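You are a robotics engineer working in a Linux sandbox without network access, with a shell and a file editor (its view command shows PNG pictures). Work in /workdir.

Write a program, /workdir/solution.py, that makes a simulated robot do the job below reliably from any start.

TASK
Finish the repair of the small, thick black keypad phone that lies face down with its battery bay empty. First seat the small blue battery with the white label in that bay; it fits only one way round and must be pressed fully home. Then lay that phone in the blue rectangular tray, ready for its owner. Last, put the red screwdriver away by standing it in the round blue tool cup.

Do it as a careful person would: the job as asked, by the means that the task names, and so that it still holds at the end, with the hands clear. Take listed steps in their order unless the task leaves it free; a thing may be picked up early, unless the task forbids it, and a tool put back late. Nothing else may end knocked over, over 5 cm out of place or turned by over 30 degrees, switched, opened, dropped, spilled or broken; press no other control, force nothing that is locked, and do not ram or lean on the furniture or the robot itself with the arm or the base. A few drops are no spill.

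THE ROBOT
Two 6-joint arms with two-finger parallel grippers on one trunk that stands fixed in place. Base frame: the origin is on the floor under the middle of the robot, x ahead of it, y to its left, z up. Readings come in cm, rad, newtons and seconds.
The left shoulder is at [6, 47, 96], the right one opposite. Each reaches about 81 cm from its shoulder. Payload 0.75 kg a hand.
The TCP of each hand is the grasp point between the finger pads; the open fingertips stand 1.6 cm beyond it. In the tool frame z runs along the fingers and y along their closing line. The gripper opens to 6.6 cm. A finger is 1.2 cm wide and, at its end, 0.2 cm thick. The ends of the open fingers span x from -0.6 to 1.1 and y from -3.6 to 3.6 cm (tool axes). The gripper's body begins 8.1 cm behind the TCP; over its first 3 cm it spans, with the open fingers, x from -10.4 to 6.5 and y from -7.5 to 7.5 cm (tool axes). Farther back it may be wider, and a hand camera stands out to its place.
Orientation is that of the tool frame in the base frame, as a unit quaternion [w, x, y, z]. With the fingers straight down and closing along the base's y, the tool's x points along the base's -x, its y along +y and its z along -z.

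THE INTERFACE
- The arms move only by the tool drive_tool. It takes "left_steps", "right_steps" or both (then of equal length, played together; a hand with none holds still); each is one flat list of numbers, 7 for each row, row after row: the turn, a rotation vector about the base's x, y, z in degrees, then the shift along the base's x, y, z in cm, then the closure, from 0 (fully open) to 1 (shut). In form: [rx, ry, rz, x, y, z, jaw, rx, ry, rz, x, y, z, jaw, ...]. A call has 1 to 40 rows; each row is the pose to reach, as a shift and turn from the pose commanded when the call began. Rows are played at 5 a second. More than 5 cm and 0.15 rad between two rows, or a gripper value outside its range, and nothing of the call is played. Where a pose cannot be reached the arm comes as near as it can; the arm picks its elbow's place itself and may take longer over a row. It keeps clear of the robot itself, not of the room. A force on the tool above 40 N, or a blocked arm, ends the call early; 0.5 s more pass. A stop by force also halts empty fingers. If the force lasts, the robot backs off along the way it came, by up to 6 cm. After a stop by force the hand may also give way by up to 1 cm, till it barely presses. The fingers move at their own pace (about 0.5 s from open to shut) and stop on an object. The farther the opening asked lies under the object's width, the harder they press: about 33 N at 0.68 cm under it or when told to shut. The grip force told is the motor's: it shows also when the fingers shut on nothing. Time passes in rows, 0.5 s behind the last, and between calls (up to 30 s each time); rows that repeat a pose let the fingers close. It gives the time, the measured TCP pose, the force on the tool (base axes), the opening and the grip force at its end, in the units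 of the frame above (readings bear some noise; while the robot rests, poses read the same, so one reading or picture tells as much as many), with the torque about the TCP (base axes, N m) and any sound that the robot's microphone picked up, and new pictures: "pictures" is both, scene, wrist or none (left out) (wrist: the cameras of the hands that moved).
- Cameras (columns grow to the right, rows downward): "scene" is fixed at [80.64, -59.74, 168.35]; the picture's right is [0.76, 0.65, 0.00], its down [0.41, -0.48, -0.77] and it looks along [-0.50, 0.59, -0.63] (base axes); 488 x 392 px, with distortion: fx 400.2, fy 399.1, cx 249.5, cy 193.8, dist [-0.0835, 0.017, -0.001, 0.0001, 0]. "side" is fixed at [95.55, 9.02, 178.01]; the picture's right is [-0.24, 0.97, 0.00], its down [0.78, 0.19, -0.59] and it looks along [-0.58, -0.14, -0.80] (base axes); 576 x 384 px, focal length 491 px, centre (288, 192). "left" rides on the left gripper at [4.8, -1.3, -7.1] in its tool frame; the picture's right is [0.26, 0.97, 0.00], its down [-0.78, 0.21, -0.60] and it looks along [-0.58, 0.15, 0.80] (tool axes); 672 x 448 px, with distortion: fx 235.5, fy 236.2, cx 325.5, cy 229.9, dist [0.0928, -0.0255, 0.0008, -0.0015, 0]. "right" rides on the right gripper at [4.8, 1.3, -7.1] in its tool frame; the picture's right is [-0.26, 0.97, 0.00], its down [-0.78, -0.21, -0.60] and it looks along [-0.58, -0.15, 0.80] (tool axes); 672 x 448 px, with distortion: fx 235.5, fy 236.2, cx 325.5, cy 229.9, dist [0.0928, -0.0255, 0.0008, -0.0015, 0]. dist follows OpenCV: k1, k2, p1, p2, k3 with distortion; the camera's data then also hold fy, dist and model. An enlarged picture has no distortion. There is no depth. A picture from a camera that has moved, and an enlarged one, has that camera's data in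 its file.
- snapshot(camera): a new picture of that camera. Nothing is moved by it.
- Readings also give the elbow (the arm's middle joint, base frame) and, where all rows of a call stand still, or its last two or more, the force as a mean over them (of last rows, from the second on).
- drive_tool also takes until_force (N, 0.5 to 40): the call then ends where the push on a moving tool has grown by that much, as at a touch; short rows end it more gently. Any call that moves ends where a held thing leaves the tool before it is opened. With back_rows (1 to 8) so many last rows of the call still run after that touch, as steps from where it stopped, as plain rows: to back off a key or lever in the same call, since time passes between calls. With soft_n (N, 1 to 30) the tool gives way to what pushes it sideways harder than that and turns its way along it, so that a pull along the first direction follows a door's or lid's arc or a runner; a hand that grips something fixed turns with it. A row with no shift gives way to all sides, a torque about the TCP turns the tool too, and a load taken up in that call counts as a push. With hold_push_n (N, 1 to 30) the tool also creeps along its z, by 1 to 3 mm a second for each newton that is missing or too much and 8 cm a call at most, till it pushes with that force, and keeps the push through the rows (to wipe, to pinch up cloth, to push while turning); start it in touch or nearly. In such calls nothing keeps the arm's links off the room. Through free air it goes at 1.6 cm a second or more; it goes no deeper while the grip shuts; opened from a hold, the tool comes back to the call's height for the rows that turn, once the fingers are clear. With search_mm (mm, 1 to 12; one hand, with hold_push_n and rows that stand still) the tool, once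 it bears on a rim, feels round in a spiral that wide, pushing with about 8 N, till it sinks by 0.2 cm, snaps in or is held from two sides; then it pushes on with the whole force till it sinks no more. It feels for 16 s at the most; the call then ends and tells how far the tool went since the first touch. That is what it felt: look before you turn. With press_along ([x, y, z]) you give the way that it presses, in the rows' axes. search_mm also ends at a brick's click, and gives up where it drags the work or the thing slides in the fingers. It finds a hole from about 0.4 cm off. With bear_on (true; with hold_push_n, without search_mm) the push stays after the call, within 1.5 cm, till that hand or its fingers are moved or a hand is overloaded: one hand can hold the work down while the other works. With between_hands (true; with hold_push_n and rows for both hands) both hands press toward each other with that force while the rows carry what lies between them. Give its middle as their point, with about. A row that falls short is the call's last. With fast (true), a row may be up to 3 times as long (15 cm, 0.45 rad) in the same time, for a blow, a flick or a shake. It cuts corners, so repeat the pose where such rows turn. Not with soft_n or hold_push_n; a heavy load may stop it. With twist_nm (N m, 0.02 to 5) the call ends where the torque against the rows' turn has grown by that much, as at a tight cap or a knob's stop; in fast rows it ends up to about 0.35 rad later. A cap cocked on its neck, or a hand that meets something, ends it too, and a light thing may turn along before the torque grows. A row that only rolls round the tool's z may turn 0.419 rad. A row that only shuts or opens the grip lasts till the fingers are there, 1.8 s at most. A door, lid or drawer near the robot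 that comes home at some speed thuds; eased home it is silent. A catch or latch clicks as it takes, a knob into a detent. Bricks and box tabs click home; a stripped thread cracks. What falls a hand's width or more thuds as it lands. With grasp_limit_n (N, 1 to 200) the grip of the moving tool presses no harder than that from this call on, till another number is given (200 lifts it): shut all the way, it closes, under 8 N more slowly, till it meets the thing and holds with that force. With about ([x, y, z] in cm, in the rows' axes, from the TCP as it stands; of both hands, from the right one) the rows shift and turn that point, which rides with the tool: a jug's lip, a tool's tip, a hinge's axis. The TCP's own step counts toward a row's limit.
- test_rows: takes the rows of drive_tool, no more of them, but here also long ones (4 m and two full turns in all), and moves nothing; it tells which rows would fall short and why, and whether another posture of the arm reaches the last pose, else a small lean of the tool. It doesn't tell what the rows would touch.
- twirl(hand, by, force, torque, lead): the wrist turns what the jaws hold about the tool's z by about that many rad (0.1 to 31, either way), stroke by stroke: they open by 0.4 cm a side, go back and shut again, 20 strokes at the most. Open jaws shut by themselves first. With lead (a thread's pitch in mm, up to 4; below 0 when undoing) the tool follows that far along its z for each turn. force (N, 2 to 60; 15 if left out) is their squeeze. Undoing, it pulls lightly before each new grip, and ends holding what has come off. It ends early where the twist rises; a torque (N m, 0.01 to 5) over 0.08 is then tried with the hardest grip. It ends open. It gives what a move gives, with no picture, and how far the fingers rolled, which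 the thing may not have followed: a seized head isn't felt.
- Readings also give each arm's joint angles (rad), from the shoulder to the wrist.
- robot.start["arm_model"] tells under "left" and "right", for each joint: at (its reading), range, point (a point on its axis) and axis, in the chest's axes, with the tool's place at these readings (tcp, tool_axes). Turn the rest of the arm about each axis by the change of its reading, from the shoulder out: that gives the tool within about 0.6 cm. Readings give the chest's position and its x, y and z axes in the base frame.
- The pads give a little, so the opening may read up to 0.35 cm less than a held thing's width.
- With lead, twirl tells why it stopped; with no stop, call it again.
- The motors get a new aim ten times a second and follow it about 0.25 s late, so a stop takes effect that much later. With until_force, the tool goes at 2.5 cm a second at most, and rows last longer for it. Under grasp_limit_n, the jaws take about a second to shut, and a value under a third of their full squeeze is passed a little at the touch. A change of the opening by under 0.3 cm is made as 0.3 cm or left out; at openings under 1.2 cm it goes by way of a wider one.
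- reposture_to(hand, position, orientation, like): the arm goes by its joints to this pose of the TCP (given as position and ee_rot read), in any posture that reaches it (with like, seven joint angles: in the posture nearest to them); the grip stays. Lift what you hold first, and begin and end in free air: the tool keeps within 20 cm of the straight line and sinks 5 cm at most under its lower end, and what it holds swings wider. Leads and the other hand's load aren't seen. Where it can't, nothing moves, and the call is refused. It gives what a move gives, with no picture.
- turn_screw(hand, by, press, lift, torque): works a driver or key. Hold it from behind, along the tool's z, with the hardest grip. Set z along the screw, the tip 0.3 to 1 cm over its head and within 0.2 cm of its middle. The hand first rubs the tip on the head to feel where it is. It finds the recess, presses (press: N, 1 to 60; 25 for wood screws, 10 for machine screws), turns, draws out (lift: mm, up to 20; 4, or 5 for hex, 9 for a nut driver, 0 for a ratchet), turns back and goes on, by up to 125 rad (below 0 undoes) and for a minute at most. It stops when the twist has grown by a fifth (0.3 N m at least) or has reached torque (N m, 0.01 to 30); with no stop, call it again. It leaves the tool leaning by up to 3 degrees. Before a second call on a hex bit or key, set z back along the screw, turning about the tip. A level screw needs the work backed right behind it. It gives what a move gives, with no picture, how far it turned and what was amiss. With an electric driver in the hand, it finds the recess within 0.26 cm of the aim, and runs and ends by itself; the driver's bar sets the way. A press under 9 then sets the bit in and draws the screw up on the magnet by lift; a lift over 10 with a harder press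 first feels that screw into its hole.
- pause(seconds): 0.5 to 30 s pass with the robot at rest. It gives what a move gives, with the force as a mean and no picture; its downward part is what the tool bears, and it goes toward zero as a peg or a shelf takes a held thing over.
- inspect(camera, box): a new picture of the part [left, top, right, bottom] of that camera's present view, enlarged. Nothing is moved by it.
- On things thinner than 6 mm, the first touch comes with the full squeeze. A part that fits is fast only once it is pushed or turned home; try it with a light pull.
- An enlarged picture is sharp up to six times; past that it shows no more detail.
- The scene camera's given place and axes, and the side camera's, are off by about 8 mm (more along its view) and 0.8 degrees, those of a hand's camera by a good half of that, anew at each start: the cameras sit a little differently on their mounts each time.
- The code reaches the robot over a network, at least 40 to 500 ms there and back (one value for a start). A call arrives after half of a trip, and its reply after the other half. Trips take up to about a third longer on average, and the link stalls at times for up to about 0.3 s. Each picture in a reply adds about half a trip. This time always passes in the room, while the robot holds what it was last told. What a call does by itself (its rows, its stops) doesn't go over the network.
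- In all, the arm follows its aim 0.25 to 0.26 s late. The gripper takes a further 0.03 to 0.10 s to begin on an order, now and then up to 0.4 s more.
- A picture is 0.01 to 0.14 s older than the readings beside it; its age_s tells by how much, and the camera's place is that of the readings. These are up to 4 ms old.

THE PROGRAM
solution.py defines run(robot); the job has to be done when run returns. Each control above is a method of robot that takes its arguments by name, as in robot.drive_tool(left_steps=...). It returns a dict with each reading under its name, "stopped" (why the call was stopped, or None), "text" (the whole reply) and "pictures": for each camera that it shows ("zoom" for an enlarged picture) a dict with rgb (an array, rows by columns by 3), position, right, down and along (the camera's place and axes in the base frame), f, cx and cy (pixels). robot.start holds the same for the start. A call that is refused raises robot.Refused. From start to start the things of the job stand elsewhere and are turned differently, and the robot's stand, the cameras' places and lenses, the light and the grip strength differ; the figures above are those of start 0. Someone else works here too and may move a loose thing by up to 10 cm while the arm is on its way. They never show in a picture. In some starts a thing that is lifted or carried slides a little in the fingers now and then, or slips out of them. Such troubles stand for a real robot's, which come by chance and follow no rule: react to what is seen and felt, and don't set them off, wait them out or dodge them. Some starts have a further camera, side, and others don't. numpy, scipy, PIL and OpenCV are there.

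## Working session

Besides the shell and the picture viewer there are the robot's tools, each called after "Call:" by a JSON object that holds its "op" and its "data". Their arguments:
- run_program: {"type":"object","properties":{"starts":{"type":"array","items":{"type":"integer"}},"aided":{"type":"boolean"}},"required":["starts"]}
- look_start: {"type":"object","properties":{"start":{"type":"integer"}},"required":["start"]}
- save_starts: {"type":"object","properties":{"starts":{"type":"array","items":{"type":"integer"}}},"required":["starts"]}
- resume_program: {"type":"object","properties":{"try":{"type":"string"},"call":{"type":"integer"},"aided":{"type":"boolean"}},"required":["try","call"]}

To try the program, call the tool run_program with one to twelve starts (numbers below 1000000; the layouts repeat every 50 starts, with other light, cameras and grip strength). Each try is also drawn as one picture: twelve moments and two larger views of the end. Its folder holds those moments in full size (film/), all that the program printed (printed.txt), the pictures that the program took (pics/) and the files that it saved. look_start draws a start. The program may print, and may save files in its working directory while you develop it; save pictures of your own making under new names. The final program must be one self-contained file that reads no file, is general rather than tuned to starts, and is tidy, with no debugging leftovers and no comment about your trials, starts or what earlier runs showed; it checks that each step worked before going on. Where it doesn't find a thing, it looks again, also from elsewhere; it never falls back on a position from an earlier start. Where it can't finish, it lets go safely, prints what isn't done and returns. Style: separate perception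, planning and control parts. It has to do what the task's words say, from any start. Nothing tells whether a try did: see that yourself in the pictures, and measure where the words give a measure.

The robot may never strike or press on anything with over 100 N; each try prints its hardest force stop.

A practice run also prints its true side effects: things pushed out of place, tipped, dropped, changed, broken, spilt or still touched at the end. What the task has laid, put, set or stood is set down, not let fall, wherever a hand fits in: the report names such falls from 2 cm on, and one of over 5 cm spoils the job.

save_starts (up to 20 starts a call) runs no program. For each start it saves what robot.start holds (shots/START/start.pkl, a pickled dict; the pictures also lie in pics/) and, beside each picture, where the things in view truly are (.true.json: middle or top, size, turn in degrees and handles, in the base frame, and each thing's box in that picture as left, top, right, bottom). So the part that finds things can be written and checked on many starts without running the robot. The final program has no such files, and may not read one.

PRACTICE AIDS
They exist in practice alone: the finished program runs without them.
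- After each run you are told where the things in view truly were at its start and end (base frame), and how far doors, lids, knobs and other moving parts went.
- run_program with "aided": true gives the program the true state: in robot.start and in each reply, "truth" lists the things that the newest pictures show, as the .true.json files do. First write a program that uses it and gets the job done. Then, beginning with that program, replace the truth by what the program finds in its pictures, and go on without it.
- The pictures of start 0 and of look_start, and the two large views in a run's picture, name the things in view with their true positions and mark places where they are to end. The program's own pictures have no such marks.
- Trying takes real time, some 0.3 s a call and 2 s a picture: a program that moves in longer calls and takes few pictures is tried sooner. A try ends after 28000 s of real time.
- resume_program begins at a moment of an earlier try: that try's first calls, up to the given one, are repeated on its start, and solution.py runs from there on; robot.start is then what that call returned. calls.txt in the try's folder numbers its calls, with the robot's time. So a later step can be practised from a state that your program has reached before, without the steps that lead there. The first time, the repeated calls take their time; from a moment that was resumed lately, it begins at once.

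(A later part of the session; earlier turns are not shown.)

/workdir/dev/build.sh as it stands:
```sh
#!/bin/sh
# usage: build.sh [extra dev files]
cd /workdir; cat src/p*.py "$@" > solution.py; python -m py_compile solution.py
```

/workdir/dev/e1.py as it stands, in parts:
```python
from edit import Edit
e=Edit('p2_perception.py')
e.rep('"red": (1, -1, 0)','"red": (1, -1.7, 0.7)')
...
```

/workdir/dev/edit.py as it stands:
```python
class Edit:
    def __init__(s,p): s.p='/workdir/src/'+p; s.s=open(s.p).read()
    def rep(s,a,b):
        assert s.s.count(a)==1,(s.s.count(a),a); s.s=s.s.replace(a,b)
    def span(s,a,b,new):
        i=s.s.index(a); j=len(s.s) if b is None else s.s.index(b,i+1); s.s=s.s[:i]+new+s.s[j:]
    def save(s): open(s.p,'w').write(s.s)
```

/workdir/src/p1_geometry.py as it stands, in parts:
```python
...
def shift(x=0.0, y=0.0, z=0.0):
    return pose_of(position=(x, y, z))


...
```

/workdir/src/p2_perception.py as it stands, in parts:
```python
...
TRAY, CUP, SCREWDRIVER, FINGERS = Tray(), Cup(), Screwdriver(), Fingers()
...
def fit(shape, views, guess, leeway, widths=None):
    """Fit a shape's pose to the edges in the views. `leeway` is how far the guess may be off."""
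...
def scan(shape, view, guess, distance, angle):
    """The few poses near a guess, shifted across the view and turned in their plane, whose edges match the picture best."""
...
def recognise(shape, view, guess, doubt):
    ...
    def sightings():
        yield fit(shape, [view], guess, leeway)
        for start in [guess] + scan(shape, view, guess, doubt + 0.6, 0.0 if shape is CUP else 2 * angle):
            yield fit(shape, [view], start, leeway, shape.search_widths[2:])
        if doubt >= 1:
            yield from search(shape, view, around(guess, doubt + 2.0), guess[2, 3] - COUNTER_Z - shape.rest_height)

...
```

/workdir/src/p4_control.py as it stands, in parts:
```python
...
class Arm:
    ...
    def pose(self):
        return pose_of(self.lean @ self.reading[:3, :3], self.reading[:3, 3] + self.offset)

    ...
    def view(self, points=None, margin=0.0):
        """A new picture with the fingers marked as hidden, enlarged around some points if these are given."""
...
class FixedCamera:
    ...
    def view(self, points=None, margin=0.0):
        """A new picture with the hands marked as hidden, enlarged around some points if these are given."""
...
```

View /workdir/dev/m.png

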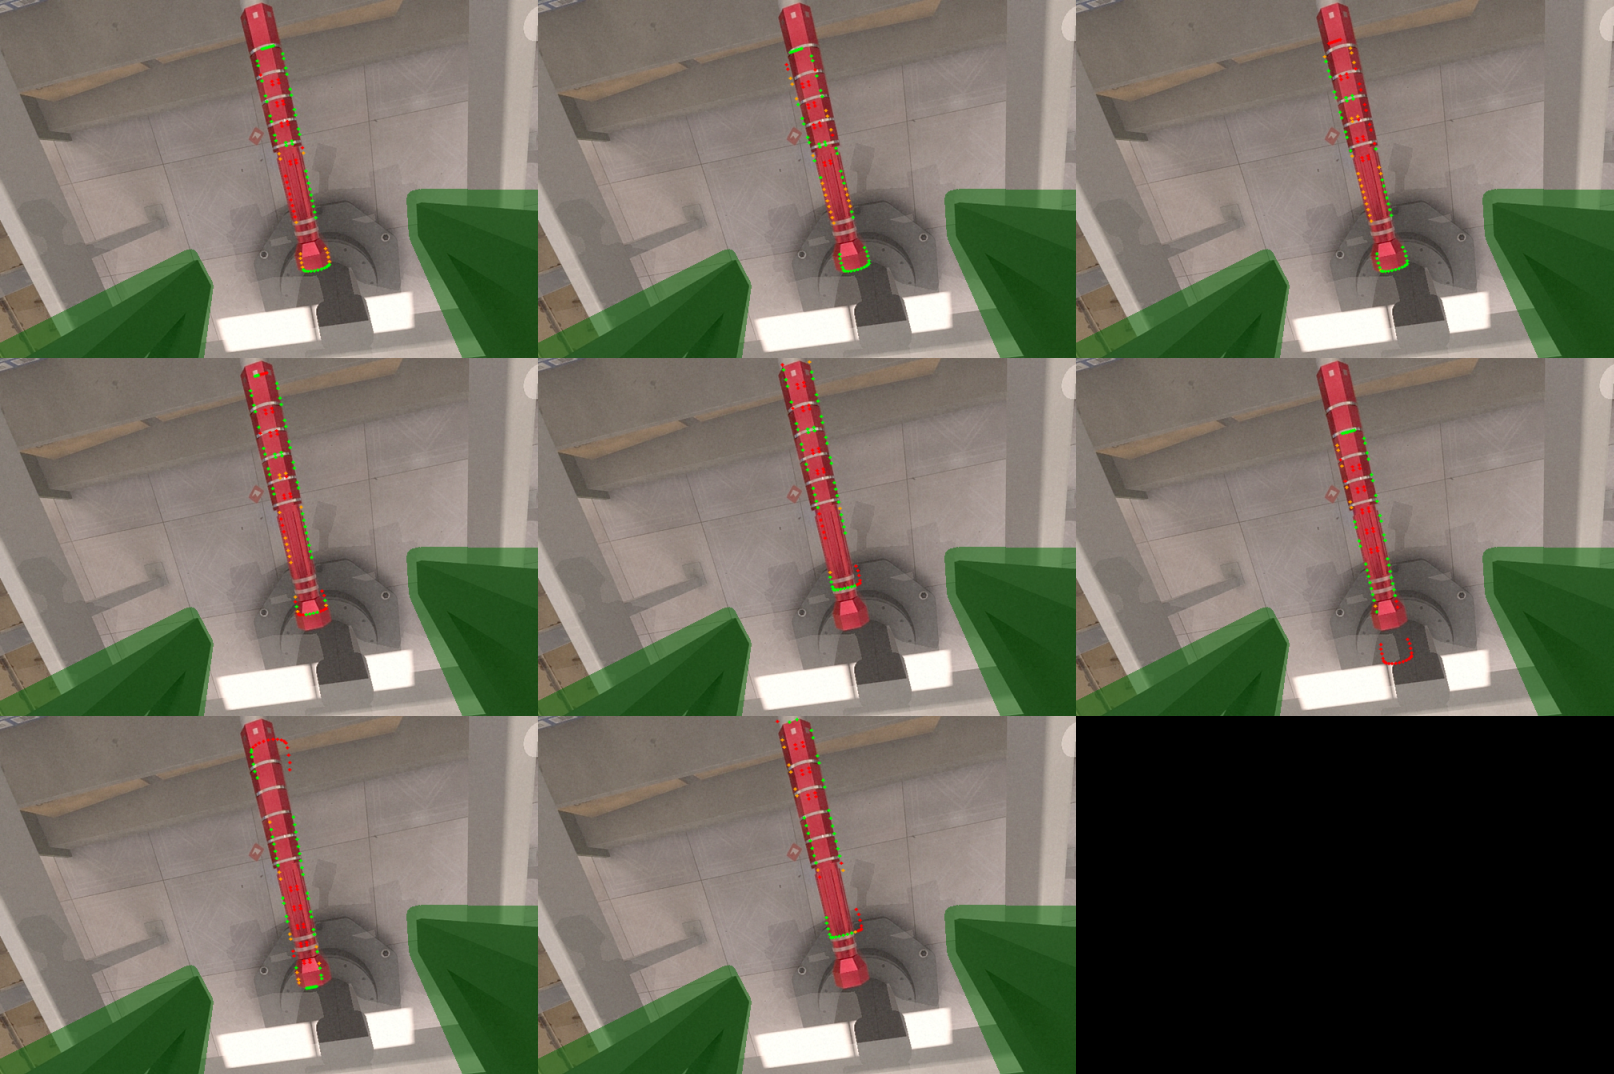

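```bash
cd /workdir/dev; python - <<'EOF'
from edit import Edit
e=Edit('p2_perception.py')
e.rep("""        for start in [guess] + scan(shape, view, guess, doubt + 0.6, 0.0 if shape is CUP else 2 * angle):
            yield fit(shape, [view], start, leeway, shape.search_widths[2:])
""","""        for farther in (0, -1, 1) if doubt >= 1 and shape.may_lean else (0,):
            middle = shift(*farther * view.pose[:3, 2]) @ guess
            for start in [middle] + scan(shape, view, middle, doubt + 0.6, 0.0 if shape is CUP else 2 * angle):
                yield fit(shape, [view], start, leeway, shape.search_widths[2:])
""")
e.save()
EOF
(timeout 560 python t_views.py '018_*[0-4]' '.' 999 > /tmp/a.txt &  timeout 560 python t_views.py '018_*[5-9]' '.' 999 > /tmp/b.txt; wait); cat /tmp/a.txt /tmp/b.txt | cut -c1-170
```

```text
_start14 v006_Screwd_FAIL far old None new None None gerr 3.4 
_start14 v053_Cup_FAIL  old None new None None gerr 1.1 
_start21 v021_Phone_FAIL  old None new None None gerr 0.3 
_start22 v051_Tray_FAIL far old None new None None gerr 0.8 
_start31 v049_Tray_FAIL  old None new None None gerr 0.6 
_start33 v039_Screwd_FAIL  old None new None None gerr 1.0 
_start33 v059_PhoneB_FAIL  old None new None None gerr 4.2 
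_start33 v062_PhoneB_FAIL  old None new None None gerr 3.7 
_start33 v063_PhoneB_FAIL  old None new None None gerr 3.8 
_start33 v065_PhoneB_FAIL  old None new None None gerr 4.2 
_start33 v079_Screwd_FAIL  old None new None None gerr 1.0 
_start33 v095_Screwd  old 0.61 new None None gerr 0.9 
_start33 v116_Cup_FAIL  old None new None None gerr 2.0 
_start40 v047_Cup  old 0.96 new 0.96 1.00 [0.21 3.72 0.  ] gerr 0.4 [ 0.2   3.39  1.03  3.54 -1.71  4.72]
('Battery', 'far') 7 ok 7 sup pct [0.91 0.91 1.  ] t 0.02
('Phone', 'far') 9 ok 9 sup pct [0.8  0.87 0.95] t 0.16
('Tray', 'far') 33 ok 32 sup pct [0.81 0.82 0.86] t 0.11
('Cup', 'far') 50 ok 50 sup pct [0.91 0.93 0.97] t 0.03
('Screwdriver', 'far') 13 ok 12 sup pct [0.79 0.82 0.84] t 0.45
('Phone', 'near') 53 ok 47 sup pct [0.81 0.85 0.97] t 0.23
('Phone', 'held') 12 ok 12 sup pct [0.76 0.85 0.97] t 0.07
('Battery', 'near') 45 ok 45 sup pct [0.91 1.   1.  ] t 0.03
('Battery', 'held') 28 ok 28 sup pct [0.9  0.97 1.  ] t 0.02
('PhoneBack', 'near') 22 ok 16 sup pct [0.84 0.9  0.98] t 0.26
('LoadedPhone', 'near') 35 ok 35 sup pct [0.82 0.89 0.97] t 0.10
('LoadedPhone', 'held') 22 ok 22 sup pct [0.85 0.89 0.95] t 0.07
('Tray', 'near') 21 ok 20 sup pct [0.75 0.95 1.  ] t 0.07
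('Screwdriver', 'near') 28 ok 25 sup pct [0.83 0.86 0.93] t 0.23
('Screwdriver', 'held') 28 ok 28 sup pct [1. 1. 1.] t 0.00
('Cup', 'near') 18 ok 16 sup pct [0.78 0.83 0.97] t 0.11
('PhoneBack', 'far') 1 ok 1 sup pct [0.87 0.87 0.87] t 0.58
_start17 v046_Phone_FAIL  old None new None None gerr 0.5 
_start17 v048_Batter_FAIL  old None new None None gerr 0.5 
_start17 v054_Phone_FAIL  old None new None None gerr 0.1 
_start17 v088_Cup  old 0.96 new 0.96 1.00 [0.41 2.98 0.  ] gerr 0.5 [ 0.06  3.11  0.85  4.57 -2.52 23.61]
_start27 v047_Tray far old 0.78 new 0.78 0.50 [ 0.64 -2.76  1.52] gerr 4.1 [-0.71 -1.6   1.27  3.92 -0.85  2.04]
_start27 v048_Tray_FAIL far old None new None None gerr 3.6 
_start36 v074_Cup_FAIL  old None new None None gerr 0.7 
_start47 v040_Screwd_FAIL  old None new None None gerr 0.5 
_start47 v043_Screwd_FAIL  old None new None None gerr 0.5 
_start49 v038_Screwd_FAIL  old None new None None gerr 0.2 
_start49 v043_Tray_FAIL  old None new None None gerr 1.5 
_start49 v047_Tray_FAIL  old None new None None gerr 1.5 
_start49 v050_Tray_FAIL  old None new None None gerr 1.5 
_start49 v060_Screwd_FAIL far old None new None None gerr 3.7 
_start49 v067_Cup  old 0.81 new 0.81 0.50 [-3.39  1.43  0.  ] gerr 1.5 [-2.66  3.   -0.55  1.34  1.21  0.14]
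_start49 v068_Cup  old 0.87 new 0.87 1.00 [-1.71  2.8   0.  ] gerr 3.3 [ 1.48  1.58 -0.11  0.95  0.06  0.31]
_start49 v074_Cup_FAIL  old None new None None gerr 2.6 
8_start9 v006_Screwd_FAIL far old None new None None gerr 4.0 
('Battery', 'far') 8 ok 8 sup pct [1. 1. 1.] t 0.02
('Phone', 'far') 9 ok 9 sup pct [0.87 0.95 1.  ] t 0.09
('Tray', 'far') 42 ok 41 sup pct [0.78 0.86 0.9 ] t 0.09
('Cup', 'far') 50 ok 50 sup pct [0.82 0.88 0.99] t 0.06
('Screwdriver', 'far') 16 ok 13 sup pct [0.68 0.72 0.84] t 0.42
('Phone', 'near') 47 ok 44 sup pct [0.79 0.91 0.97] t 0.21
('Screwdriver', 'near') 24 ok 20 sup pct [0.84 0.88 0.92] t 0.25
('Phone', 'held') 11 ok 11 sup pct [0.78 0.82 0.95] t 0.08
('Battery', 'near') 49 ok 48 sup pct [0.91 0.91 1.  ] t 0.03
('Battery', 'held') 26 ok 26 sup pct [0.9  0.96 1.  ] t 0.02
('PhoneBack', 'near') 17 ok 17 sup pct [0.88 0.92 0.96] t 0.07
('LoadedPhone', 'near') 35 ok 35 sup pct [0.7  0.82 0.92] t 0.24
('LoadedPhone', 'held') 25 ok 25 sup pct [0.8  0.82 0.92] t 0.17
('Tray', 'near') 24 ok 21 sup pct [0.89 1.   1.  ] t 0.10
('Screwdriver', 'held') 26 ok 26 sup pct [1. 1. 1.] t 0.00
('Cup', 'near') 19 ok 17 sup pct [0.81 0.82 0.96] t 0.09
```

```bash
cd /workdir/dev; ./build.sh dev/tail.py; cp -r ../src bak/src_019; df -h /workdir | tail -1
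```

```text
/dev/vda        252G  4.8G   77G   6% /
```

Call:
{"op": "run_program", "data": {"starts": [18,19,20,23,24,25,26,28,29,30,32,34], "aided": true}}

```text
start 18: the program ran to its end; ended at 627 s after 324 calls; force stops 0; side effects: none; picture: runs/019_start18/film.png
truly, at the start (base frame, cm): keypad phone middle [40.9, -4.7, 90.7], turned -114.0 degrees; blue parts tray middle [31.5, 22.2, 91.7], turned 28.0 degrees; red screwdriver middle [47.8, 15.7, 90.5], turned -72.0 degrees; blue tool cup middle [61.1, 7.5, 94.3], turned -90.0 degrees; swivel cap middle [42.3, 13.9, 90.6], turned to -0.0 degrees (shut 0.0, open 360.0); blue battery middle [44.0, -18.0, 90.3], turned -90.0 degrees; old screen middle [61.1, -36.5, 90.1], turned -91.0 degrees; white glue tube middle [62.0, -36.1, 91.4], turned -78.0 degrees; torch box lid middle [67.6, -46.6, 95.3], turned to -0.0 degrees (shut 0.0, open 105.0); silver middle frame middle [54.6, 31.2, 90.3], turned -2.0 degrees; head torch middle [67.5, -46.8, 92.3], turned -84.0 degrees; plum 6.5 inch screen guard middle [60.0, -26.4, 90.0], turned -77.0 degrees; clear torch box middle [67.6, -46.7, 92.3], turned -84.0 degrees
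truly, at the end (base frame, cm): keypad phone middle [31.6, 22.3, 91.1], turned -152.0 degrees; blue parts tray middle [31.5, 22.2, 91.7], turned 28.0 degrees; red screwdriver middle [61.1, 7.5, 94.9], turned 46.0 degrees; blue tool cup middle [61.1, 7.5, 94.3], turned -90.0 degrees; blue battery middle [30.8, 23.7, 91.5], turned -152.0 degrees; silver middle frame middle [54.6, 31.2, 90.3], turned -2.0 degrees; old screen middle [61.1, -36.5, 90.1], turned -91.0 degrees; white glue tube middle [62.0, -36.1, 91.4], turned -78.0 degrees; plum 6.5 inch screen guard middle [60.0, -26.4, 90.0], turned -77.0 degrees
truly, parts that move: swivel cap turns from 0 (shut) to 360 (open) degrees: -0 at the start, -0 to -0 on the way, -0 at the end; torch box lid turns from 0 (shut) to 105 (open) degrees: -0 at the start, -0 to -0 on the way, -0 at the end; power button slides from 0 (shut) to 1 (open) mm: -0 at the start, -0 to -0 on the way, -0 at the end; swivel cap turns from 0 (shut) to 360 (open) degrees: -0 at the start, -0 to -0 on the way, -0 at the end; swivel cap turns from 0 (shut) to 360 (open) degrees: 0 at the start, 0 to 0 on the way, 0 at the end; tweezers leg turns from 0 (shut) to 3 (open) degrees: 3 at the start, 3 to 3 on the way, 3 at the end; left board screw turns from 0 (shut) to 1080 (open) degrees: 0 at the start, 0 to 0 on the way, 0 at the end; right board screw turns from 0 (shut) to 1080 (open) degrees: 0 at the start, 0 to 0 on the way, 0 at the end
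Done: the battery is home, the phone lies in the tray and the screwdriver stands in the cup.

start 19: the program ran to its end; ended at 255 s after 165 calls; force stops 0; side effects: none; picture: runs/019_start19/film.png
truly, at the start (base frame, cm): keypad phone middle [33.8, -7.5, 90.7], turned 31.0 degrees; blue parts tray middle [32.0, 17.6, 91.7], turned 177.0 degrees; red screwdriver middle [42.6, 19.6, 90.5], turned -16.0 degrees; blue tool cup middle [61.1, 7.5, 94.3], turned -90.0 degrees; swivel cap middle [41.0, 14.1, 90.6], turned to -0.0 degrees (shut 0.0, open 360.0); silver middle frame middle [54.6, 31.2, 90.3], turned -2.0 degrees; blue battery middle [44.0, -18.0, 90.3], turned -90.0 degrees; old screen middle [61.1, -36.5, 90.1], turned -91.0 degrees; white glue tube middle [62.0, -36.1, 91.4], turned -78.0 degrees; torch box lid middle [67.6, -46.6, 95.3], turned to -0.0 degrees (shut 0.0, open 105.0); head torch middle [67.5, -46.8, 92.3], turned -84.0 degrees; plum 6.5 inch screen guard middle [60.0, -26.4, 90.0], turned -77.0 degrees; clear torch box middle [67.6, -46.7, 92.3], turned -84.0 degrees; red peel tab middle [65.7, 27.2, 90.9], turned -161.0 degrees
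truly, at the end (base frame, cm): keypad phone middle [32.0, 17.6, 91.1], turned -3.0 degrees; blue parts tray middle [32.0, 17.6, 91.7], turned 177.0 degrees; red screwdriver middle [61.2, 7.5, 94.9], turned 93.0 degrees; blue tool cup middle [61.1, 7.5, 94.3], turned -90.0 degrees; blue battery middle [31.9, 16.1, 91.5], turned -3.0 degrees; silver middle frame middle [54.6, 31.2, 90.3], turned -2.0 degrees; old screen middle [61.1, -36.5, 90.1], turned -91.0 degrees; white glue tube middle [62.0, -36.1, 91.4], turned -78.0 degrees; plum 6.5 inch screen guard middle [60.0, -26.4, 90.0], turned -77.0 degrees
truly, parts that move: swivel cap turns from 0 (shut) to 360 (open) degrees: -0 at the start, -0 to -0 on the way, -0 at the end; torch box lid turns from 0 (shut) to 105 (open) degrees: -0 at the start, -0 to -0 on the way, -0 at the end; power button slides from 0 (shut) to 1 (open) mm: -0 at the start, -0 to -0 on the way, -0 at the end; swivel cap turns from 0 (shut) to 360 (open) degrees: -0 at the start, -0 to -0 on the way, -0 at the end; swivel cap turns from 0 (shut) to 360 (open) degrees: 0 at the start, 0 to 0 on the way, 0 at the end; tweezers leg turns from 0 (shut) to 3 (open) degrees: 3 at the start, 3 to 3 on the way, 3 at the end; right board screw turns from 0 (shut) to 1080 (open) degrees: 0 at the start, 0 to 0 on the way, 0 at the end; swivel cap turns from 0 (shut) to 360 (open) degrees: -16.2 at the start, -16.2 to -16.2 on the way, -16.2 at the end
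Done: the battery is home, the phone lies in the tray and the screwdriver stands in the cup.

start 20: the program ran to its end; ended at 336 s after 242 calls; force stops 0; side effects: none; picture: runs/019_start20/film.png
truly, at the start (base frame, cm): keypad phone middle [33.1, -6.3, 90.7], turned 43.0 degrees; blue parts tray middle [38.2, 31.6, 91.7], turned 148.0 degrees; red screwdriver middle [32.5, 5.8, 90.5], turned 118.0 degrees; blue tool cup middle [54.0, 8.2, 94.3], turned 0.0 degrees; swivel cap middle [37.6, 8.5, 90.6], turned to -0.0 degrees (shut 0.0, open 360.0); blue battery middle [44.0, -18.0, 90.3], turned -90.0 degrees; silver middle frame middle [54.6, 31.2, 90.3], turned -2.0 degrees; phone battery middle [59.2, -7.1, 90.7], turned -36.0 degrees; opened phone middle [59.9, -6.1, 90.8], turned -36.0 degrees; red work mat top [61.3, -17.3, 90.3], turned -90.0 degrees
truly, at the end (base frame, cm): keypad phone middle [38.1, 31.6, 91.1], turned 147.0 degrees; blue parts tray middle [38.1, 31.6, 91.7], turned 148.0 degrees; red screwdriver middle [52.3, 8.3, 90.5], turned -42.0 degrees; blue tool cup middle [56.9, 7.5, 94.3], turned -3.0 degrees; blue battery middle [38.9, 32.9, 91.5], turned 148.0 degrees; silver middle frame middle [54.6, 31.2, 90.3], turned -2.0 degrees; old screen middle [61.1, -36.5, 90.1], turned -91.0 degrees; white glue tube middle [62.0, -36.1, 91.4], turned -78.0 degrees; plum 6.5 inch screen guard middle [60.0, -26.4, 90.0], turned -77.0 degrees
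truly, parts that move: swivel cap turns from 0 (shut) to 360 (open) degrees: -0 at the start, -0 to -0 on the way, -0 at the end; power button slides from 0 (shut) to 1 (open) mm: -0 at the start, -0 to -0 on the way, -0 at the end; left board screw turns from 0 (shut) to 1080 (open) degrees: 0 at the start, 0 to 0 on the way, 0 at the end; swivel cap turns from 0 (shut) to 360 (open) degrees: -0 at the start, -0 to -0 on the way, -0 at the end; swivel cap turns from 0 (shut) to 360 (open) degrees: 0 at the start, 0 to 0 on the way, 0 at the end; tweezers leg turns from 0 (shut) to 3 (open) degrees: 3 at the start, 3 to 3 on the way, 3 at the end; swivel cap turns from 0 (shut) to 360 (open) degrees: -0 at the start, -0 to -0 on the way, -0 at the end; swivel cap turns from 0 (shut) to 360 (open) degrees: -0 at the start, -0 to -0 on the way, -0 at the end
Not done: standing the screwdriver in the cup; no hand gets there

start 23: the program ran to its end; ended at 270 s after 143 calls; force stops 0; side effects: none; picture: runs/019_start23/film.png
truly, at the start (base frame, cm): keypad phone middle [37.1, 2.4, 90.7], turned 6.0 degrees; blue parts tray middle [33.0, 30.8, 91.7], turned -115.0 degrees; red screwdriver middle [50.1, 11.6, 90.5], turned -74.0 degrees; blue tool cup middle [53.9, 20.6, 94.3], turned -84.0 degrees; swivel cap middle [44.6, 10.0, 90.6], turned to -0.0 degrees (shut 0.0, open 360.0); silver middle frame middle [54.6, 36.2, 90.3], turned -2.0 degrees; torch box lid middle [67.6, -41.6, 95.3], turned to -0.0 degrees (shut 0.0, open 105.0); old screen middle [61.1, -31.5, 90.1], turned -91.0 degrees; white glue tube middle [62.0, -31.1, 91.4], turned -78.0 degrees; head torch middle [67.5, -41.8, 92.3], turned -84.0 degrees; blue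 battery middle [44.0, -13.0, 90.3], turned -90.0 degrees
truly, at the end (base frame, cm): keypad phone middle [33.2, 30.9, 91.1], turned -115.0 degrees; blue parts tray middle [33.0, 30.8, 91.7], turned -115.0 degrees; red screwdriver middle [54.1, 20.6, 94.9], turned -3.0 degrees; blue tool cup middle [53.9, 20.6, 94.3], turned -84.0 degrees; blue battery middle [31.7, 31.6, 91.5], turned -114.0 degrees; silver middle frame middle [54.6, 36.2, 90.3], turned -2.0 degrees; swivel cap middle [54.1, 16.9, 99.4], turned to -0.1 degrees (shut 0.0, open 360.0); old screen middle [61.1, -31.5, 90.1], turned -91.0 degrees; white glue tube middle [62.0, -31.1, 91.4], turned -78.0 degrees
truly, parts that move: swivel cap turns from 0 (shut) to 360 (open) degrees: -0 at the start, -0.1 to -0 on the way, -0.1 at the end; torch box lid turns from 0 (shut) to 105 (open) degrees: -0 at the start, -0 to -0 on the way, -0 at the end; power button slides from 0 (shut) to 1 (open) mm: -0 at the start, -0 to -0 on the way, -0 at the end; swivel cap turns from 0 (shut) to 360 (open) degrees: -0 at the start, -0 to -0 on the way, -0 at the end; swivel cap turns from 0 (shut) to 360 (open) degrees: 0 at the start, 0 to 0 on the way, 0 at the end; tweezers leg turns from 0 (shut) to 3 (open) degrees: 3 at the start, 3 to 3 on the way, 3 at the end; swivel cap turns from 0 (shut) to 360 (open) degrees: 0.1 at the start, 0.1 to 0.1 on the way, 0.1 at the end; swivel cap turns from 0 (shut) to 360 (open) degrees: 0.1 at the start, 0.1 to 0.1 on the way, 0.1 at the end
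Done: the battery is home, the phone lies in the tray and the screwdriver stands in the cup.

start 24: the program ran to its end; ended at 301 s after 186 calls; force stops 0; side effects: none; picture: runs/019_start24/film.png
truly, at the start (base frame, cm): keypad phone middle [41.6, -7.1, 90.7], turned -172.0 degrees; blue parts tray middle [39.5, 29.0, 91.7], turned -82.0 degrees; red screwdriver middle [31.8, 2.9, 90.5], turned 49.0 degrees; blue tool cup middle [52.6, 10.0, 94.3], turned -178.0 degrees; swivel cap middle [36.2, -0.8, 90.6], turned to -0.0 degrees (shut 0.0, open 360.0); blue battery middle [44.0, -18.0, 90.3], turned -90.0 degrees; silver middle frame middle [54.6, 31.2, 90.3], turned -2.0 degrees; phone battery middle [59.2, -7.1, 90.7], turned -36.0 degrees; opened phone middle [59.9, -6.1, 90.8], turned -36.0 degrees; red work mat top [61.3, -17.3, 90.3], turned -90.0 degrees; red peel tab middle [65.7, 27.2, 90.9], turned -161.0 degrees
truly, at the end (base frame, cm): keypad phone middle [39.4, 28.9, 91.1], turned -83.0 degrees; blue parts tray middle [39.5, 28.9, 91.7], turned -82.0 degrees; red screwdriver middle [52.6, 10.1, 94.9], turned 19.0 degrees; blue tool cup middle [52.7, 10.0, 94.3], turned -178.0 degrees; blue battery middle [37.9, 28.7, 91.5], turned -83.0 degrees; silver middle frame middle [54.6, 31.2, 90.3], turned -2.0 degrees; old screen middle [61.1, -36.5, 90.1], turned -91.0 degrees; white glue tube middle [62.0, -36.2, 91.4], turned -78.0 degrees; plum 6.5 inch screen guard middle [60.0, -26.4, 90.0], turned -77.0 degrees; swivel cap middle [55.8, 11.9, 99.4], turned to -0.8 degrees (shut 0.0, open 360.0)
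truly, parts that move: swivel cap turns from 0 (shut) to 360 (open) degrees: -0 at the start, -0.8 to -0 on the way, -0.8 at the end; swivel cap turns from 0 (shut) to 360 (open) degrees: -0 at the start, -0.1 to -0 on the way, -0.1 at the end; swivel cap turns from 0 (shut) to 360 (open) degrees: 0 at the start, 0 to 0 on the way, 0 at the end; tweezers leg turns from 0 (shut) to 3 (open) degrees: 3 at the start, 3 to 3 on the way, 3 at the end; power button slides from 0 (shut) to 1 (open) mm: -0 at the start, -0 to -0 on the way, -0 at the end; left board screw turns from 0 (shut) to 1080 (open) degrees: 0 at the start, 0 to 0 on the way, 0 at the end; swivel cap turns from 0 (shut) to 360 (open) degrees: -0.1 at the start, -0.1 to -0.1 on the way, -0.1 at the end; swivel cap turns from 0 (shut) to 360 (open) degrees: -0.1 at the start, -0.1 to -0.1 on the way, -0.1 at the end
Done: the battery is home, the phone lies in the tray and the screwdriver stands in the cup.

start 25: the program ran to its end; ended at 321 s after 186 calls; force stops 0; side effects: none; picture: runs/019_start25/film.png
truly, at the start (base frame, cm): keypad phone middle [35.5, -10.8, 90.7], turned 107.0 degrees; blue parts tray middle [32.3, 10.0, 91.7], turned 68.0 degrees; red screwdriver middle [44.2, 3.0, 90.5], turned 167.0 degrees; blue tool cup middle [54.2, 3.1, 94.3], turned 161.0 degrees; blue battery middle [44.0, -28.0, 90.3], turned -90.0 degrees; swivel cap middle [45.5, 8.6, 90.6], turned to -0.0 degrees (shut 0.0, open 360.0); phone battery middle [59.2, -17.1, 90.7], turned -36.0 degrees; silver middle frame middle [54.6, 21.2, 90.3], turned -2.0 degrees; opened phone middle [59.9, -16.1, 90.8], turned -36.0 degrees
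truly, at the end (base frame, cm): keypad phone middle [32.2, 10.0, 91.1], turned 68.0 degrees; blue parts tray middle [32.3, 10.0, 91.7], turned 68.0 degrees; red screwdriver middle [54.1, 2.9, 94.9], turned 55.0 degrees; blue tool cup middle [54.2, 3.1, 94.3], turned 161.0 degrees; blue battery middle [33.7, 9.4, 91.5], turned 68.0 degrees; silver middle frame middle [54.6, 21.2, 90.3], turned -2.0 degrees; plum 6.5 inch screen guard middle [60.0, -36.4, 90.0], turned -77.0 degrees; old screen middle [61.1, -46.5, 90.1], turned -91.0 degrees; white glue tube middle [62.0, -46.1, 91.4], turned -78.0 degrees
truly, parts that move: swivel cap turns from 0 (shut) to 360 (open) degrees: -0 at the start, -0 to -0 on the way, -0 at the end; power button slides from 0 (shut) to 1 (open) mm: -0 at the start, -0 to -0 on the way, -0 at the end; swivel cap turns from 0 (shut) to 360 (open) degrees: -0 at the start, -0 to -0 on the way, -0 at the end; tweezers leg turns from 0 (shut) to 3 (open) degrees: 3 at the start, 3 to 3 on the way, 3 at the end; swivel cap turns from 0 (shut) to 360 (open) degrees: 0 at the start, 0 to 0 on the way, 0 at the end; left board screw turns from 0 (shut) to 1080 (open) degrees: 0 at the start, 0 to 0 on the way, 0 at the end; swivel cap turns from 0 (shut) to 360 (open) degrees: 1 at the start, 1 to 1 on the way, 1 at the end; swivel cap turns from 0 (shut) to 360 (open) degrees: 1 at the start, 1 to 1 on the way, 1 at the end
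Done: the battery is home, the phone lies in the tray and the screwdriver stands in the cup.

start 26: the program ran to its end; ended at 276 s after 180 calls; force stops 0; side effects: none; picture: runs/019_start26/film.png
truly, at the start (base frame, cm): keypad phone middle [37.6, -8.3, 90.7], turned -49.0 degrees; blue parts tray middle [43.0, 24.2, 91.7], turned -162.0 degrees; red screwdriver middle [40.4, 5.8, 90.5], turned -70.0 degrees; blue tool cup middle [61.1, 7.5, 94.3], turned -90.0 degrees; swivel cap middle [35.0, 3.8, 90.6], turned to -0.0 degrees (shut 0.0, open 360.0); blue battery middle [44.0, -18.0, 90.3], turned -90.0 degrees; phone battery middle [59.2, -7.1, 90.7], turned -36.0 degrees; opened phone middle [59.9, -6.1, 90.8], turned -36.0 degrees; red work mat top [61.3, -17.3, 90.3], turned -90.0 degrees; silver middle frame middle [54.6, 31.2, 90.3], turned -2.0 degrees
truly, at the end (base frame, cm): keypad phone middle [43.0, 24.2, 91.1], turned 18.0 degrees; blue parts tray middle [43.0, 24.2, 91.7], turned -162.0 degrees; red screwdriver middle [61.2, 7.5, 94.9], turned 38.0 degrees; blue tool cup middle [61.1, 7.5, 94.3], turned -90.0 degrees; blue battery middle [43.5, 22.7, 91.5], turned 18.0 degrees; silver middle frame middle [54.6, 31.2, 90.3], turned -2.0 degrees; old screen middle [61.1, -36.5, 90.1], turned -91.0 degrees; white glue tube middle [62.0, -36.2, 91.4], turned -78.0 degrees; plum 6.5 inch screen guard middle [60.0, -26.4, 90.0], turned -77.0 degrees
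truly, parts that move: swivel cap turns from 0 (shut) to 360 (open) degrees: -0 at the start, -0 to -0 on the way, -0 at the end; swivel cap turns from 0 (shut) to 360 (open) degrees: -0 at the start, -0 to -0 on the way, -0 at the end; swivel cap turns from 0 (shut) to 360 (open) degrees: 0 at the start, 0 to 0 on the way, 0 at the end; tweezers leg turns from 0 (shut) to 3 (open) degrees: 3 at the start, 3 to 3 on the way, 3 at the end; power button slides from 0 (shut) to 1 (open) mm: -0 at the start, -0 to -0 on the way, -0 at the end; swivel cap turns from 0 (shut) to 360 (open) degrees: -2 at the start, -2 to -2 on the way, -2 at the end; swivel cap turns from 0 (shut) to 360 (open) degrees: -2 at the start, -2 to -2 on the way, -2 at the end; swivel cap turns from 0 (shut) to 360 (open) degrees: -2 at the start, -2 to -2 on the way, -2 at the end
Done: the battery is home, the phone lies in the tray and the screwdriver stands in the cup.

start 28: the program ran to its end; ended at 293 s after 199 calls; force stops 0; side effects: none; picture: runs/019_start28/film.png
truly, at the start (base frame, cm): keypad phone middle [29.9, -4.5, 90.7], turned -112.0 degrees; blue parts tray middle [45.7, 14.3, 91.7], turned 95.0 degrees; red screwdriver middle [31.1, 9.0, 90.5], turned 25.0 degrees; blue tool cup middle [59.6, 8.1, 94.3], turned 88.0 degrees; swivel cap middle [33.6, 3.8, 90.6], turned to -0.0 degrees (shut 0.0, open 360.0); blue battery middle [44.0, -18.0, 90.3], turned -90.0 degrees; old screen middle [61.1, -36.5, 90.1], turned -91.0 degrees; white glue tube middle [62.0, -36.1, 91.4], turned -78.0 degrees; torch box lid middle [67.6, -46.6, 95.3], turned to -0.0 degrees (shut 0.0, open 105.0); silver middle frame middle [54.6, 31.2, 90.3], turned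 -2.0 degrees; head torch middle [67.5, -46.8, 92.3], turned -84.0 degrees; plum 6.5 inch screen guard middle [60.0, -26.4, 90.0], turned -77.0 degrees; clear torch box middle [67.6, -46.7, 92.3], turned -84.0 degrees
truly, at the end (base frame, cm): keypad phone middle [45.7, 14.3, 91.1], turned -86.0 degrees; blue parts tray middle [45.7, 14.3, 91.7], turned 95.0 degrees; red screwdriver middle [59.6, 8.1, 94.9], turned 96.0 degrees; blue tool cup middle [59.6, 8.1, 94.3], turned 88.0 degrees; silver middle frame middle [54.6, 31.2, 90.3], turned -2.0 degrees; blue battery middle [44.1, 14.2, 91.5], turned -86.0 degrees; old screen middle [61.1, -36.5, 90.1], turned -91.0 degrees; white glue tube middle [62.0, -36.1, 91.4], turned -78.0 degrees; plum 6.5 inch screen guard middle [60.0, -26.4, 90.0], turned -77.0 degrees
truly, parts that move: swivel cap turns from 0 (shut) to 360 (open) degrees: -0 at the start, -0 to -0 on the way, -0 at the end; torch box lid turns from 0 (shut) to 105 (open) degrees: -0 at the start, -0 to -0 on the way, -0 at the end; power button slides from 0 (shut) to 1 (open) mm: -0 at the start, -0 to -0 on the way, -0 at the end; swivel cap turns from 0 (shut) to 360 (open) degrees: -0 at the start, -1 to -0 on the way, -1 at the end; tweezers leg turns from 0 (shut) to 3 (open) degrees: 3 at the start, 3 to 3 on the way, 3 at the end; swivel cap turns from 0 (shut) to 360 (open) degrees: 0 at the start, 0 to 0 on the way, 0 at the end; swivel cap turns from 0 (shut) to 360 (open) degrees: -0.9 at the start, -0.9 to -0.9 on the way, -0.9 at the end; swivel cap turns from 0 (shut) to 360 (open) degrees: -0.2 at the start, -0.2 to -0.1 on the way, -0.1 at the end
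Done: the battery is home, the phone lies in the tray and the screwdriver stands in the cup.

start 29: the program ran to its end; ended at 293 s after 187 calls; force stops 0; side effects: none; picture: runs/019_start29/film.png
truly, at the start (base frame, cm): keypad phone middle [36.4, 0.3, 90.7], turned -116.0 degrees; blue parts tray middle [43.9, 33.6, 91.7], turned -178.0 degrees; red screwdriver middle [48.7, 20.4, 90.5], turned 135.0 degrees; blue tool cup middle [61.1, 12.5, 94.3], turned -90.0 degrees; swivel cap middle [52.8, 24.5, 90.6], turned to -0.0 degrees (shut 0.0, open 360.0); silver middle frame middle [54.6, 36.2, 90.3], turned -2.0 degrees; torch box lid middle [67.6, -41.6, 95.3], turned to -0.0 degrees (shut 0.0, open 105.0); old screen middle [61.1, -31.5, 90.1], turned -91.0 degrees; white glue tube middle [62.0, -31.1, 91.4], turned -78.0 degrees; head torch middle [67.5, -41.8, 92.3], turned -84.0 degrees; blue battery middle [44.0, -13.0, 90.3], turned -90.0 degrees
truly, at the end (base frame, cm): keypad phone middle [43.7, 33.6, 91.1], turned 1.0 degrees; blue parts tray middle [43.6, 33.6, 91.7], turned -178.0 degrees; red screwdriver middle [61.0, 12.5, 94.9], turned 89.0 degrees; blue tool cup middle [61.0, 12.5, 94.3], turned -90.0 degrees; blue battery middle [43.7, 32.1, 91.5], turned 0.0 degrees; silver middle frame middle [54.6, 36.2, 90.3], turned -2.0 degrees; old screen middle [61.1, -31.5, 90.1], turned -91.0 degrees; white glue tube middle [62.0, -31.1, 91.4], turned -78.0 degrees
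truly, parts that move: swivel cap turns from 0 (shut) to 360 (open) degrees: -0 at the start, -0 to -0 on the way, -0 at the end; torch box lid turns from 0 (shut) to 105 (open) degrees: -0 at the start, -0 to -0 on the way, -0 at the end; power button slides from 0 (shut) to 1 (open) mm: -0 at the start, -0 to -0 on the way, -0 at the end; swivel cap turns from 0 (shut) to 360 (open) degrees: -0 at the start, -0 to -0 on the way, -0 at the end; swivel cap turns from 0 (shut) to 360 (open) degrees: 0 at the start, 0 to 0 on the way, 0 at the end; tweezers leg turns from 0 (shut) to 3 (open) degrees: 3 at the start, 3 to 3 on the way, 3 at the end; left board screw turns from 0 (shut) to 1080 (open) degrees: 0 at the start, 0 to 0 on the way, 0 at the end; right board screw turns from 0 (shut) to 1080 (open) degrees: 0 at the start, 0 to 0 on the way, 0 at the end
Done: the battery is home, the phone lies in the tray and the screwdriver stands in the cup.

start 30: the program ran to its end; ended at 238 s after 159 calls; force stops 0; side effects: none; picture: runs/019_start30/film.png
truly, at the start (base frame, cm): keypad phone middle [34.3, -6.7, 90.7], turned -87.0 degrees; blue parts tray middle [37.9, 24.4, 91.7], turned 78.0 degrees; red screwdriver middle [46.7, 9.6, 90.5], turned 144.0 degrees; blue tool cup middle [61.1, 7.5, 94.3], turned -90.0 degrees; blue battery middle [44.0, -18.0, 90.3], turned -90.0 degrees; swivel cap middle [50.1, 14.2, 90.6], turned to -0.0 degrees (shut 0.0, open 360.0); phone battery middle [59.2, -7.1, 90.7], turned -36.0 degrees; opened phone middle [59.9, -6.1, 90.8], turned -36.0 degrees; red work mat top [61.3, -17.3, 90.3], turned -90.0 degrees; silver middle frame middle [54.6, 31.2, 90.3], turned -2.0 degrees
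truly, at the end (base frame, cm): keypad phone middle [37.9, 24.5, 91.1], turned -102.0 degrees; blue parts tray middle [37.9, 24.4, 91.7], turned 78.0 degrees; red screwdriver middle [61.0, 7.4, 94.9], turned 96.0 degrees; blue tool cup middle [61.0, 7.5, 94.3], turned -90.0 degrees; blue battery middle [36.3, 24.8, 91.5], turned -102.0 degrees; silver middle frame middle [54.6, 31.2, 90.3], turned -2.0 degrees; old screen middle [61.1, -36.5, 90.1], turned -91.0 degrees; white glue tube middle [62.0, -36.2, 91.4], turned -78.0 degrees; plum 6.5 inch screen guard middle [60.0, -26.4, 90.0], turned -77.0 degrees
truly, parts that move: swivel cap turns from 0 (shut) to 360 (open) degrees: -0 at the start, -0 to -0 on the way, -0 at the end; swivel cap turns from 0 (shut) to 360 (open) degrees: -0 at the start, -0 to -0 on the way, -0 at the end; swivel cap turns from 0 (shut) to 360 (open) degrees: 0 at the start, 0 to 0 on the way, 0 at the end; left board screw turns from 0 (shut) to 1080 (open) degrees: 0 at the start, 0 to 0 on the way, 0 at the end; right board screw turns from 0 (shut) to 1080 (open) degrees: 0 at the start, 0 to 0 on the way, 0 at the end; power button slides from 0 (shut) to 1 (open) mm: -0 at the start, -0 to -0 on the way, -0 at the end; tweezers leg turns from 0 (shut) to 3 (open) degrees: 3 at the start, 3 to 3 on the way, 3 at the end; swivel cap turns from 0 (shut) to 360 (open) degrees: 3.1 at the start, 3.1 to 3.1 on the way, 3.1 at the end
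Done: the battery is home, the phone lies in the tray and the screwdriver stands in the cup.

start 32: the program ran to its end; ended at 293 s after 169 calls; force stops 0; side effects: none; picture: runs/019_start32/film.png
truly, at the start (base frame, cm): keypad phone middle [43.0, -4.7, 90.7], turned -41.0 degrees; blue parts tray middle [48.6, 15.5, 91.7], turned -9.0 degrees; red screwdriver middle [39.6, 15.5, 90.5], turned -10.0 degrees; blue tool cup middle [60.3, 11.3, 94.3], turned 100.0 degrees; swivel cap middle [38.6, 9.9, 90.6], turned to -0.0 degrees (shut 0.0, open 360.0); blue battery middle [49.0, -18.0, 90.3], turned -90.0 degrees
truly, at the end (base frame, cm): keypad phone middle [48.6, 15.4, 91.1], turned -9.0 degrees; blue parts tray middle [48.6, 15.5, 91.7], turned -9.0 degrees; red screwdriver middle [60.3, 11.3, 94.9], turned 24.0 degrees; blue tool cup middle [60.3, 11.2, 94.3], turned 100.0 degrees; blue battery middle [48.4, 13.9, 91.5], turned -9.0 degrees; silver middle frame middle [59.6, 31.2, 90.3], turned -2.0 degrees
truly, parts that move: swivel cap turns from 0 (shut) to 360 (open) degrees: -0 at the start, -0 to -0 on the way, -0 at the end; swivel cap turns from 0 (shut) to 360 (open) degrees: -0 at the start, -1 to -0 on the way, -1 at the end; swivel cap turns from 0 (shut) to 360 (open) degrees: 0 at the start, 0 to 0 on the way, 0 at the end; tweezers leg turns from 0 (shut) to 3 (open) degrees: 3 at the start, 3 to 3 on the way, 3 at the end; power button slides from 0 (shut) to 1 (open) mm: -0 at the start, -0 to -0 on the way, -0 at the end; SIM tray slides from 0 (shut) to 22 (open) mm: 0 at the start, 0 to 0 on the way, 0 at the end; swivel cap turns from 0 (shut) to 360 (open) degrees: -1 at the start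, -1 to -1 on the way, -1 at the end; swivel cap turns from 0 (shut) to 360 (open) degrees: -1 at the start, -1 to -1 on the way, -1 at the end
Done: the battery is home, the phone lies in the tray and the screwdriver stands in the cup.

start 34: the program ran to its end; ended at 266 s after 164 calls; force stops 0; side effects: none; picture: runs/019_start34/film.png
truly, at the start (base frame, cm): keypad phone middle [39.7, 2.1, 90.7], turned -54.0 degrees; blue parts tray middle [31.1, 21.5, 91.7], turned 175.0 degrees; red screwdriver middle [41.1, 18.7, 90.5], turned 30.0 degrees; blue tool cup middle [61.1, 12.5, 94.3], turned -90.0 degrees; swivel cap middle [44.0, 13.7, 90.6], turned to -0.0 degrees (shut 0.0, open 360.0); silver middle frame middle [54.6, 36.2, 90.3], turned -2.0 degrees; blue battery middle [44.0, -13.0, 90.3], turned -90.0 degrees; torch box lid middle [67.6, -41.6, 95.3], turned to -0.0 degrees (shut 0.0, open 105.0); old screen middle [61.1, -31.5, 90.1], turned -91.0 degrees; phone battery middle [59.2, -2.1, 90.7], turned -36.0 degrees; white glue tube middle [62.0, -31.1, 91.4], turned -78.0 degrees; opened phone middle [59.9, -1.1, 90.8], turned -36.0 degrees; head torch middle [67.5, -41.8, 92.3], turned -84.0 degrees; tweezers leg middle [66.7, 19.1, 90.4], turned to 3.0 degrees (shut 0.0, open 3.0)
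truly, at the end (base frame, cm): keypad phone middle [31.0, 21.5, 91.1], turned -5.0 degrees; blue parts tray middle [31.1, 21.5, 91.7], turned 175.0 degrees; red screwdriver middle [61.0, 12.5, 94.9], turned 1.0 degrees; blue tool cup middle [61.0, 12.5, 94.3], turned -90.0 degrees; blue battery middle [30.8, 20.0, 91.5], turned -5.0 degrees; silver middle frame middle [54.6, 36.2, 90.3], turned -2.0 degrees; old screen middle [61.1, -31.5, 90.1], turned -91.0 degrees; white glue tube middle [62.0, -31.1, 91.4], turned -78.0 degrees
truly, parts that move: swivel cap turns from 0 (shut) to 360 (open) degrees: -0 at the start, -0 to -0 on the way, -0 at the end; torch box lid turns from 0 (shut) to 105 (open) degrees: -0 at the start, -0 to -0 on the way, -0 at the end; tweezers leg turns from 0 (shut) to 3 (open) degrees: 3 at the start, 3 to 3 on the way, 3 at the end; swivel cap turns from 0 (shut) to 360 (open) degrees: -0 at the start, -0.2 to -0 on the way, -0.2 at the end; swivel cap turns from 0 (shut) to 360 (open) degrees: 0 at the start, 0 to 0 on the way, 0 at the end; power button slides from 0 (shut) to 1 (open) mm: -0 at the start, -0 to -0 on the way, -0 at the end; right board screw turns from 0 (shut) to 1080 (open) degrees: 0 at the start, 0 to 0 on the way, 0 at the end; swivel cap turns from 0 (shut) to 360 (open) degrees: -0.2 at the start, -0.2 to -0.2 on the way, -0.2 at the end
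Done: the battery is home, the phone lies in the tray and the screwdriver stands in the cup.
```

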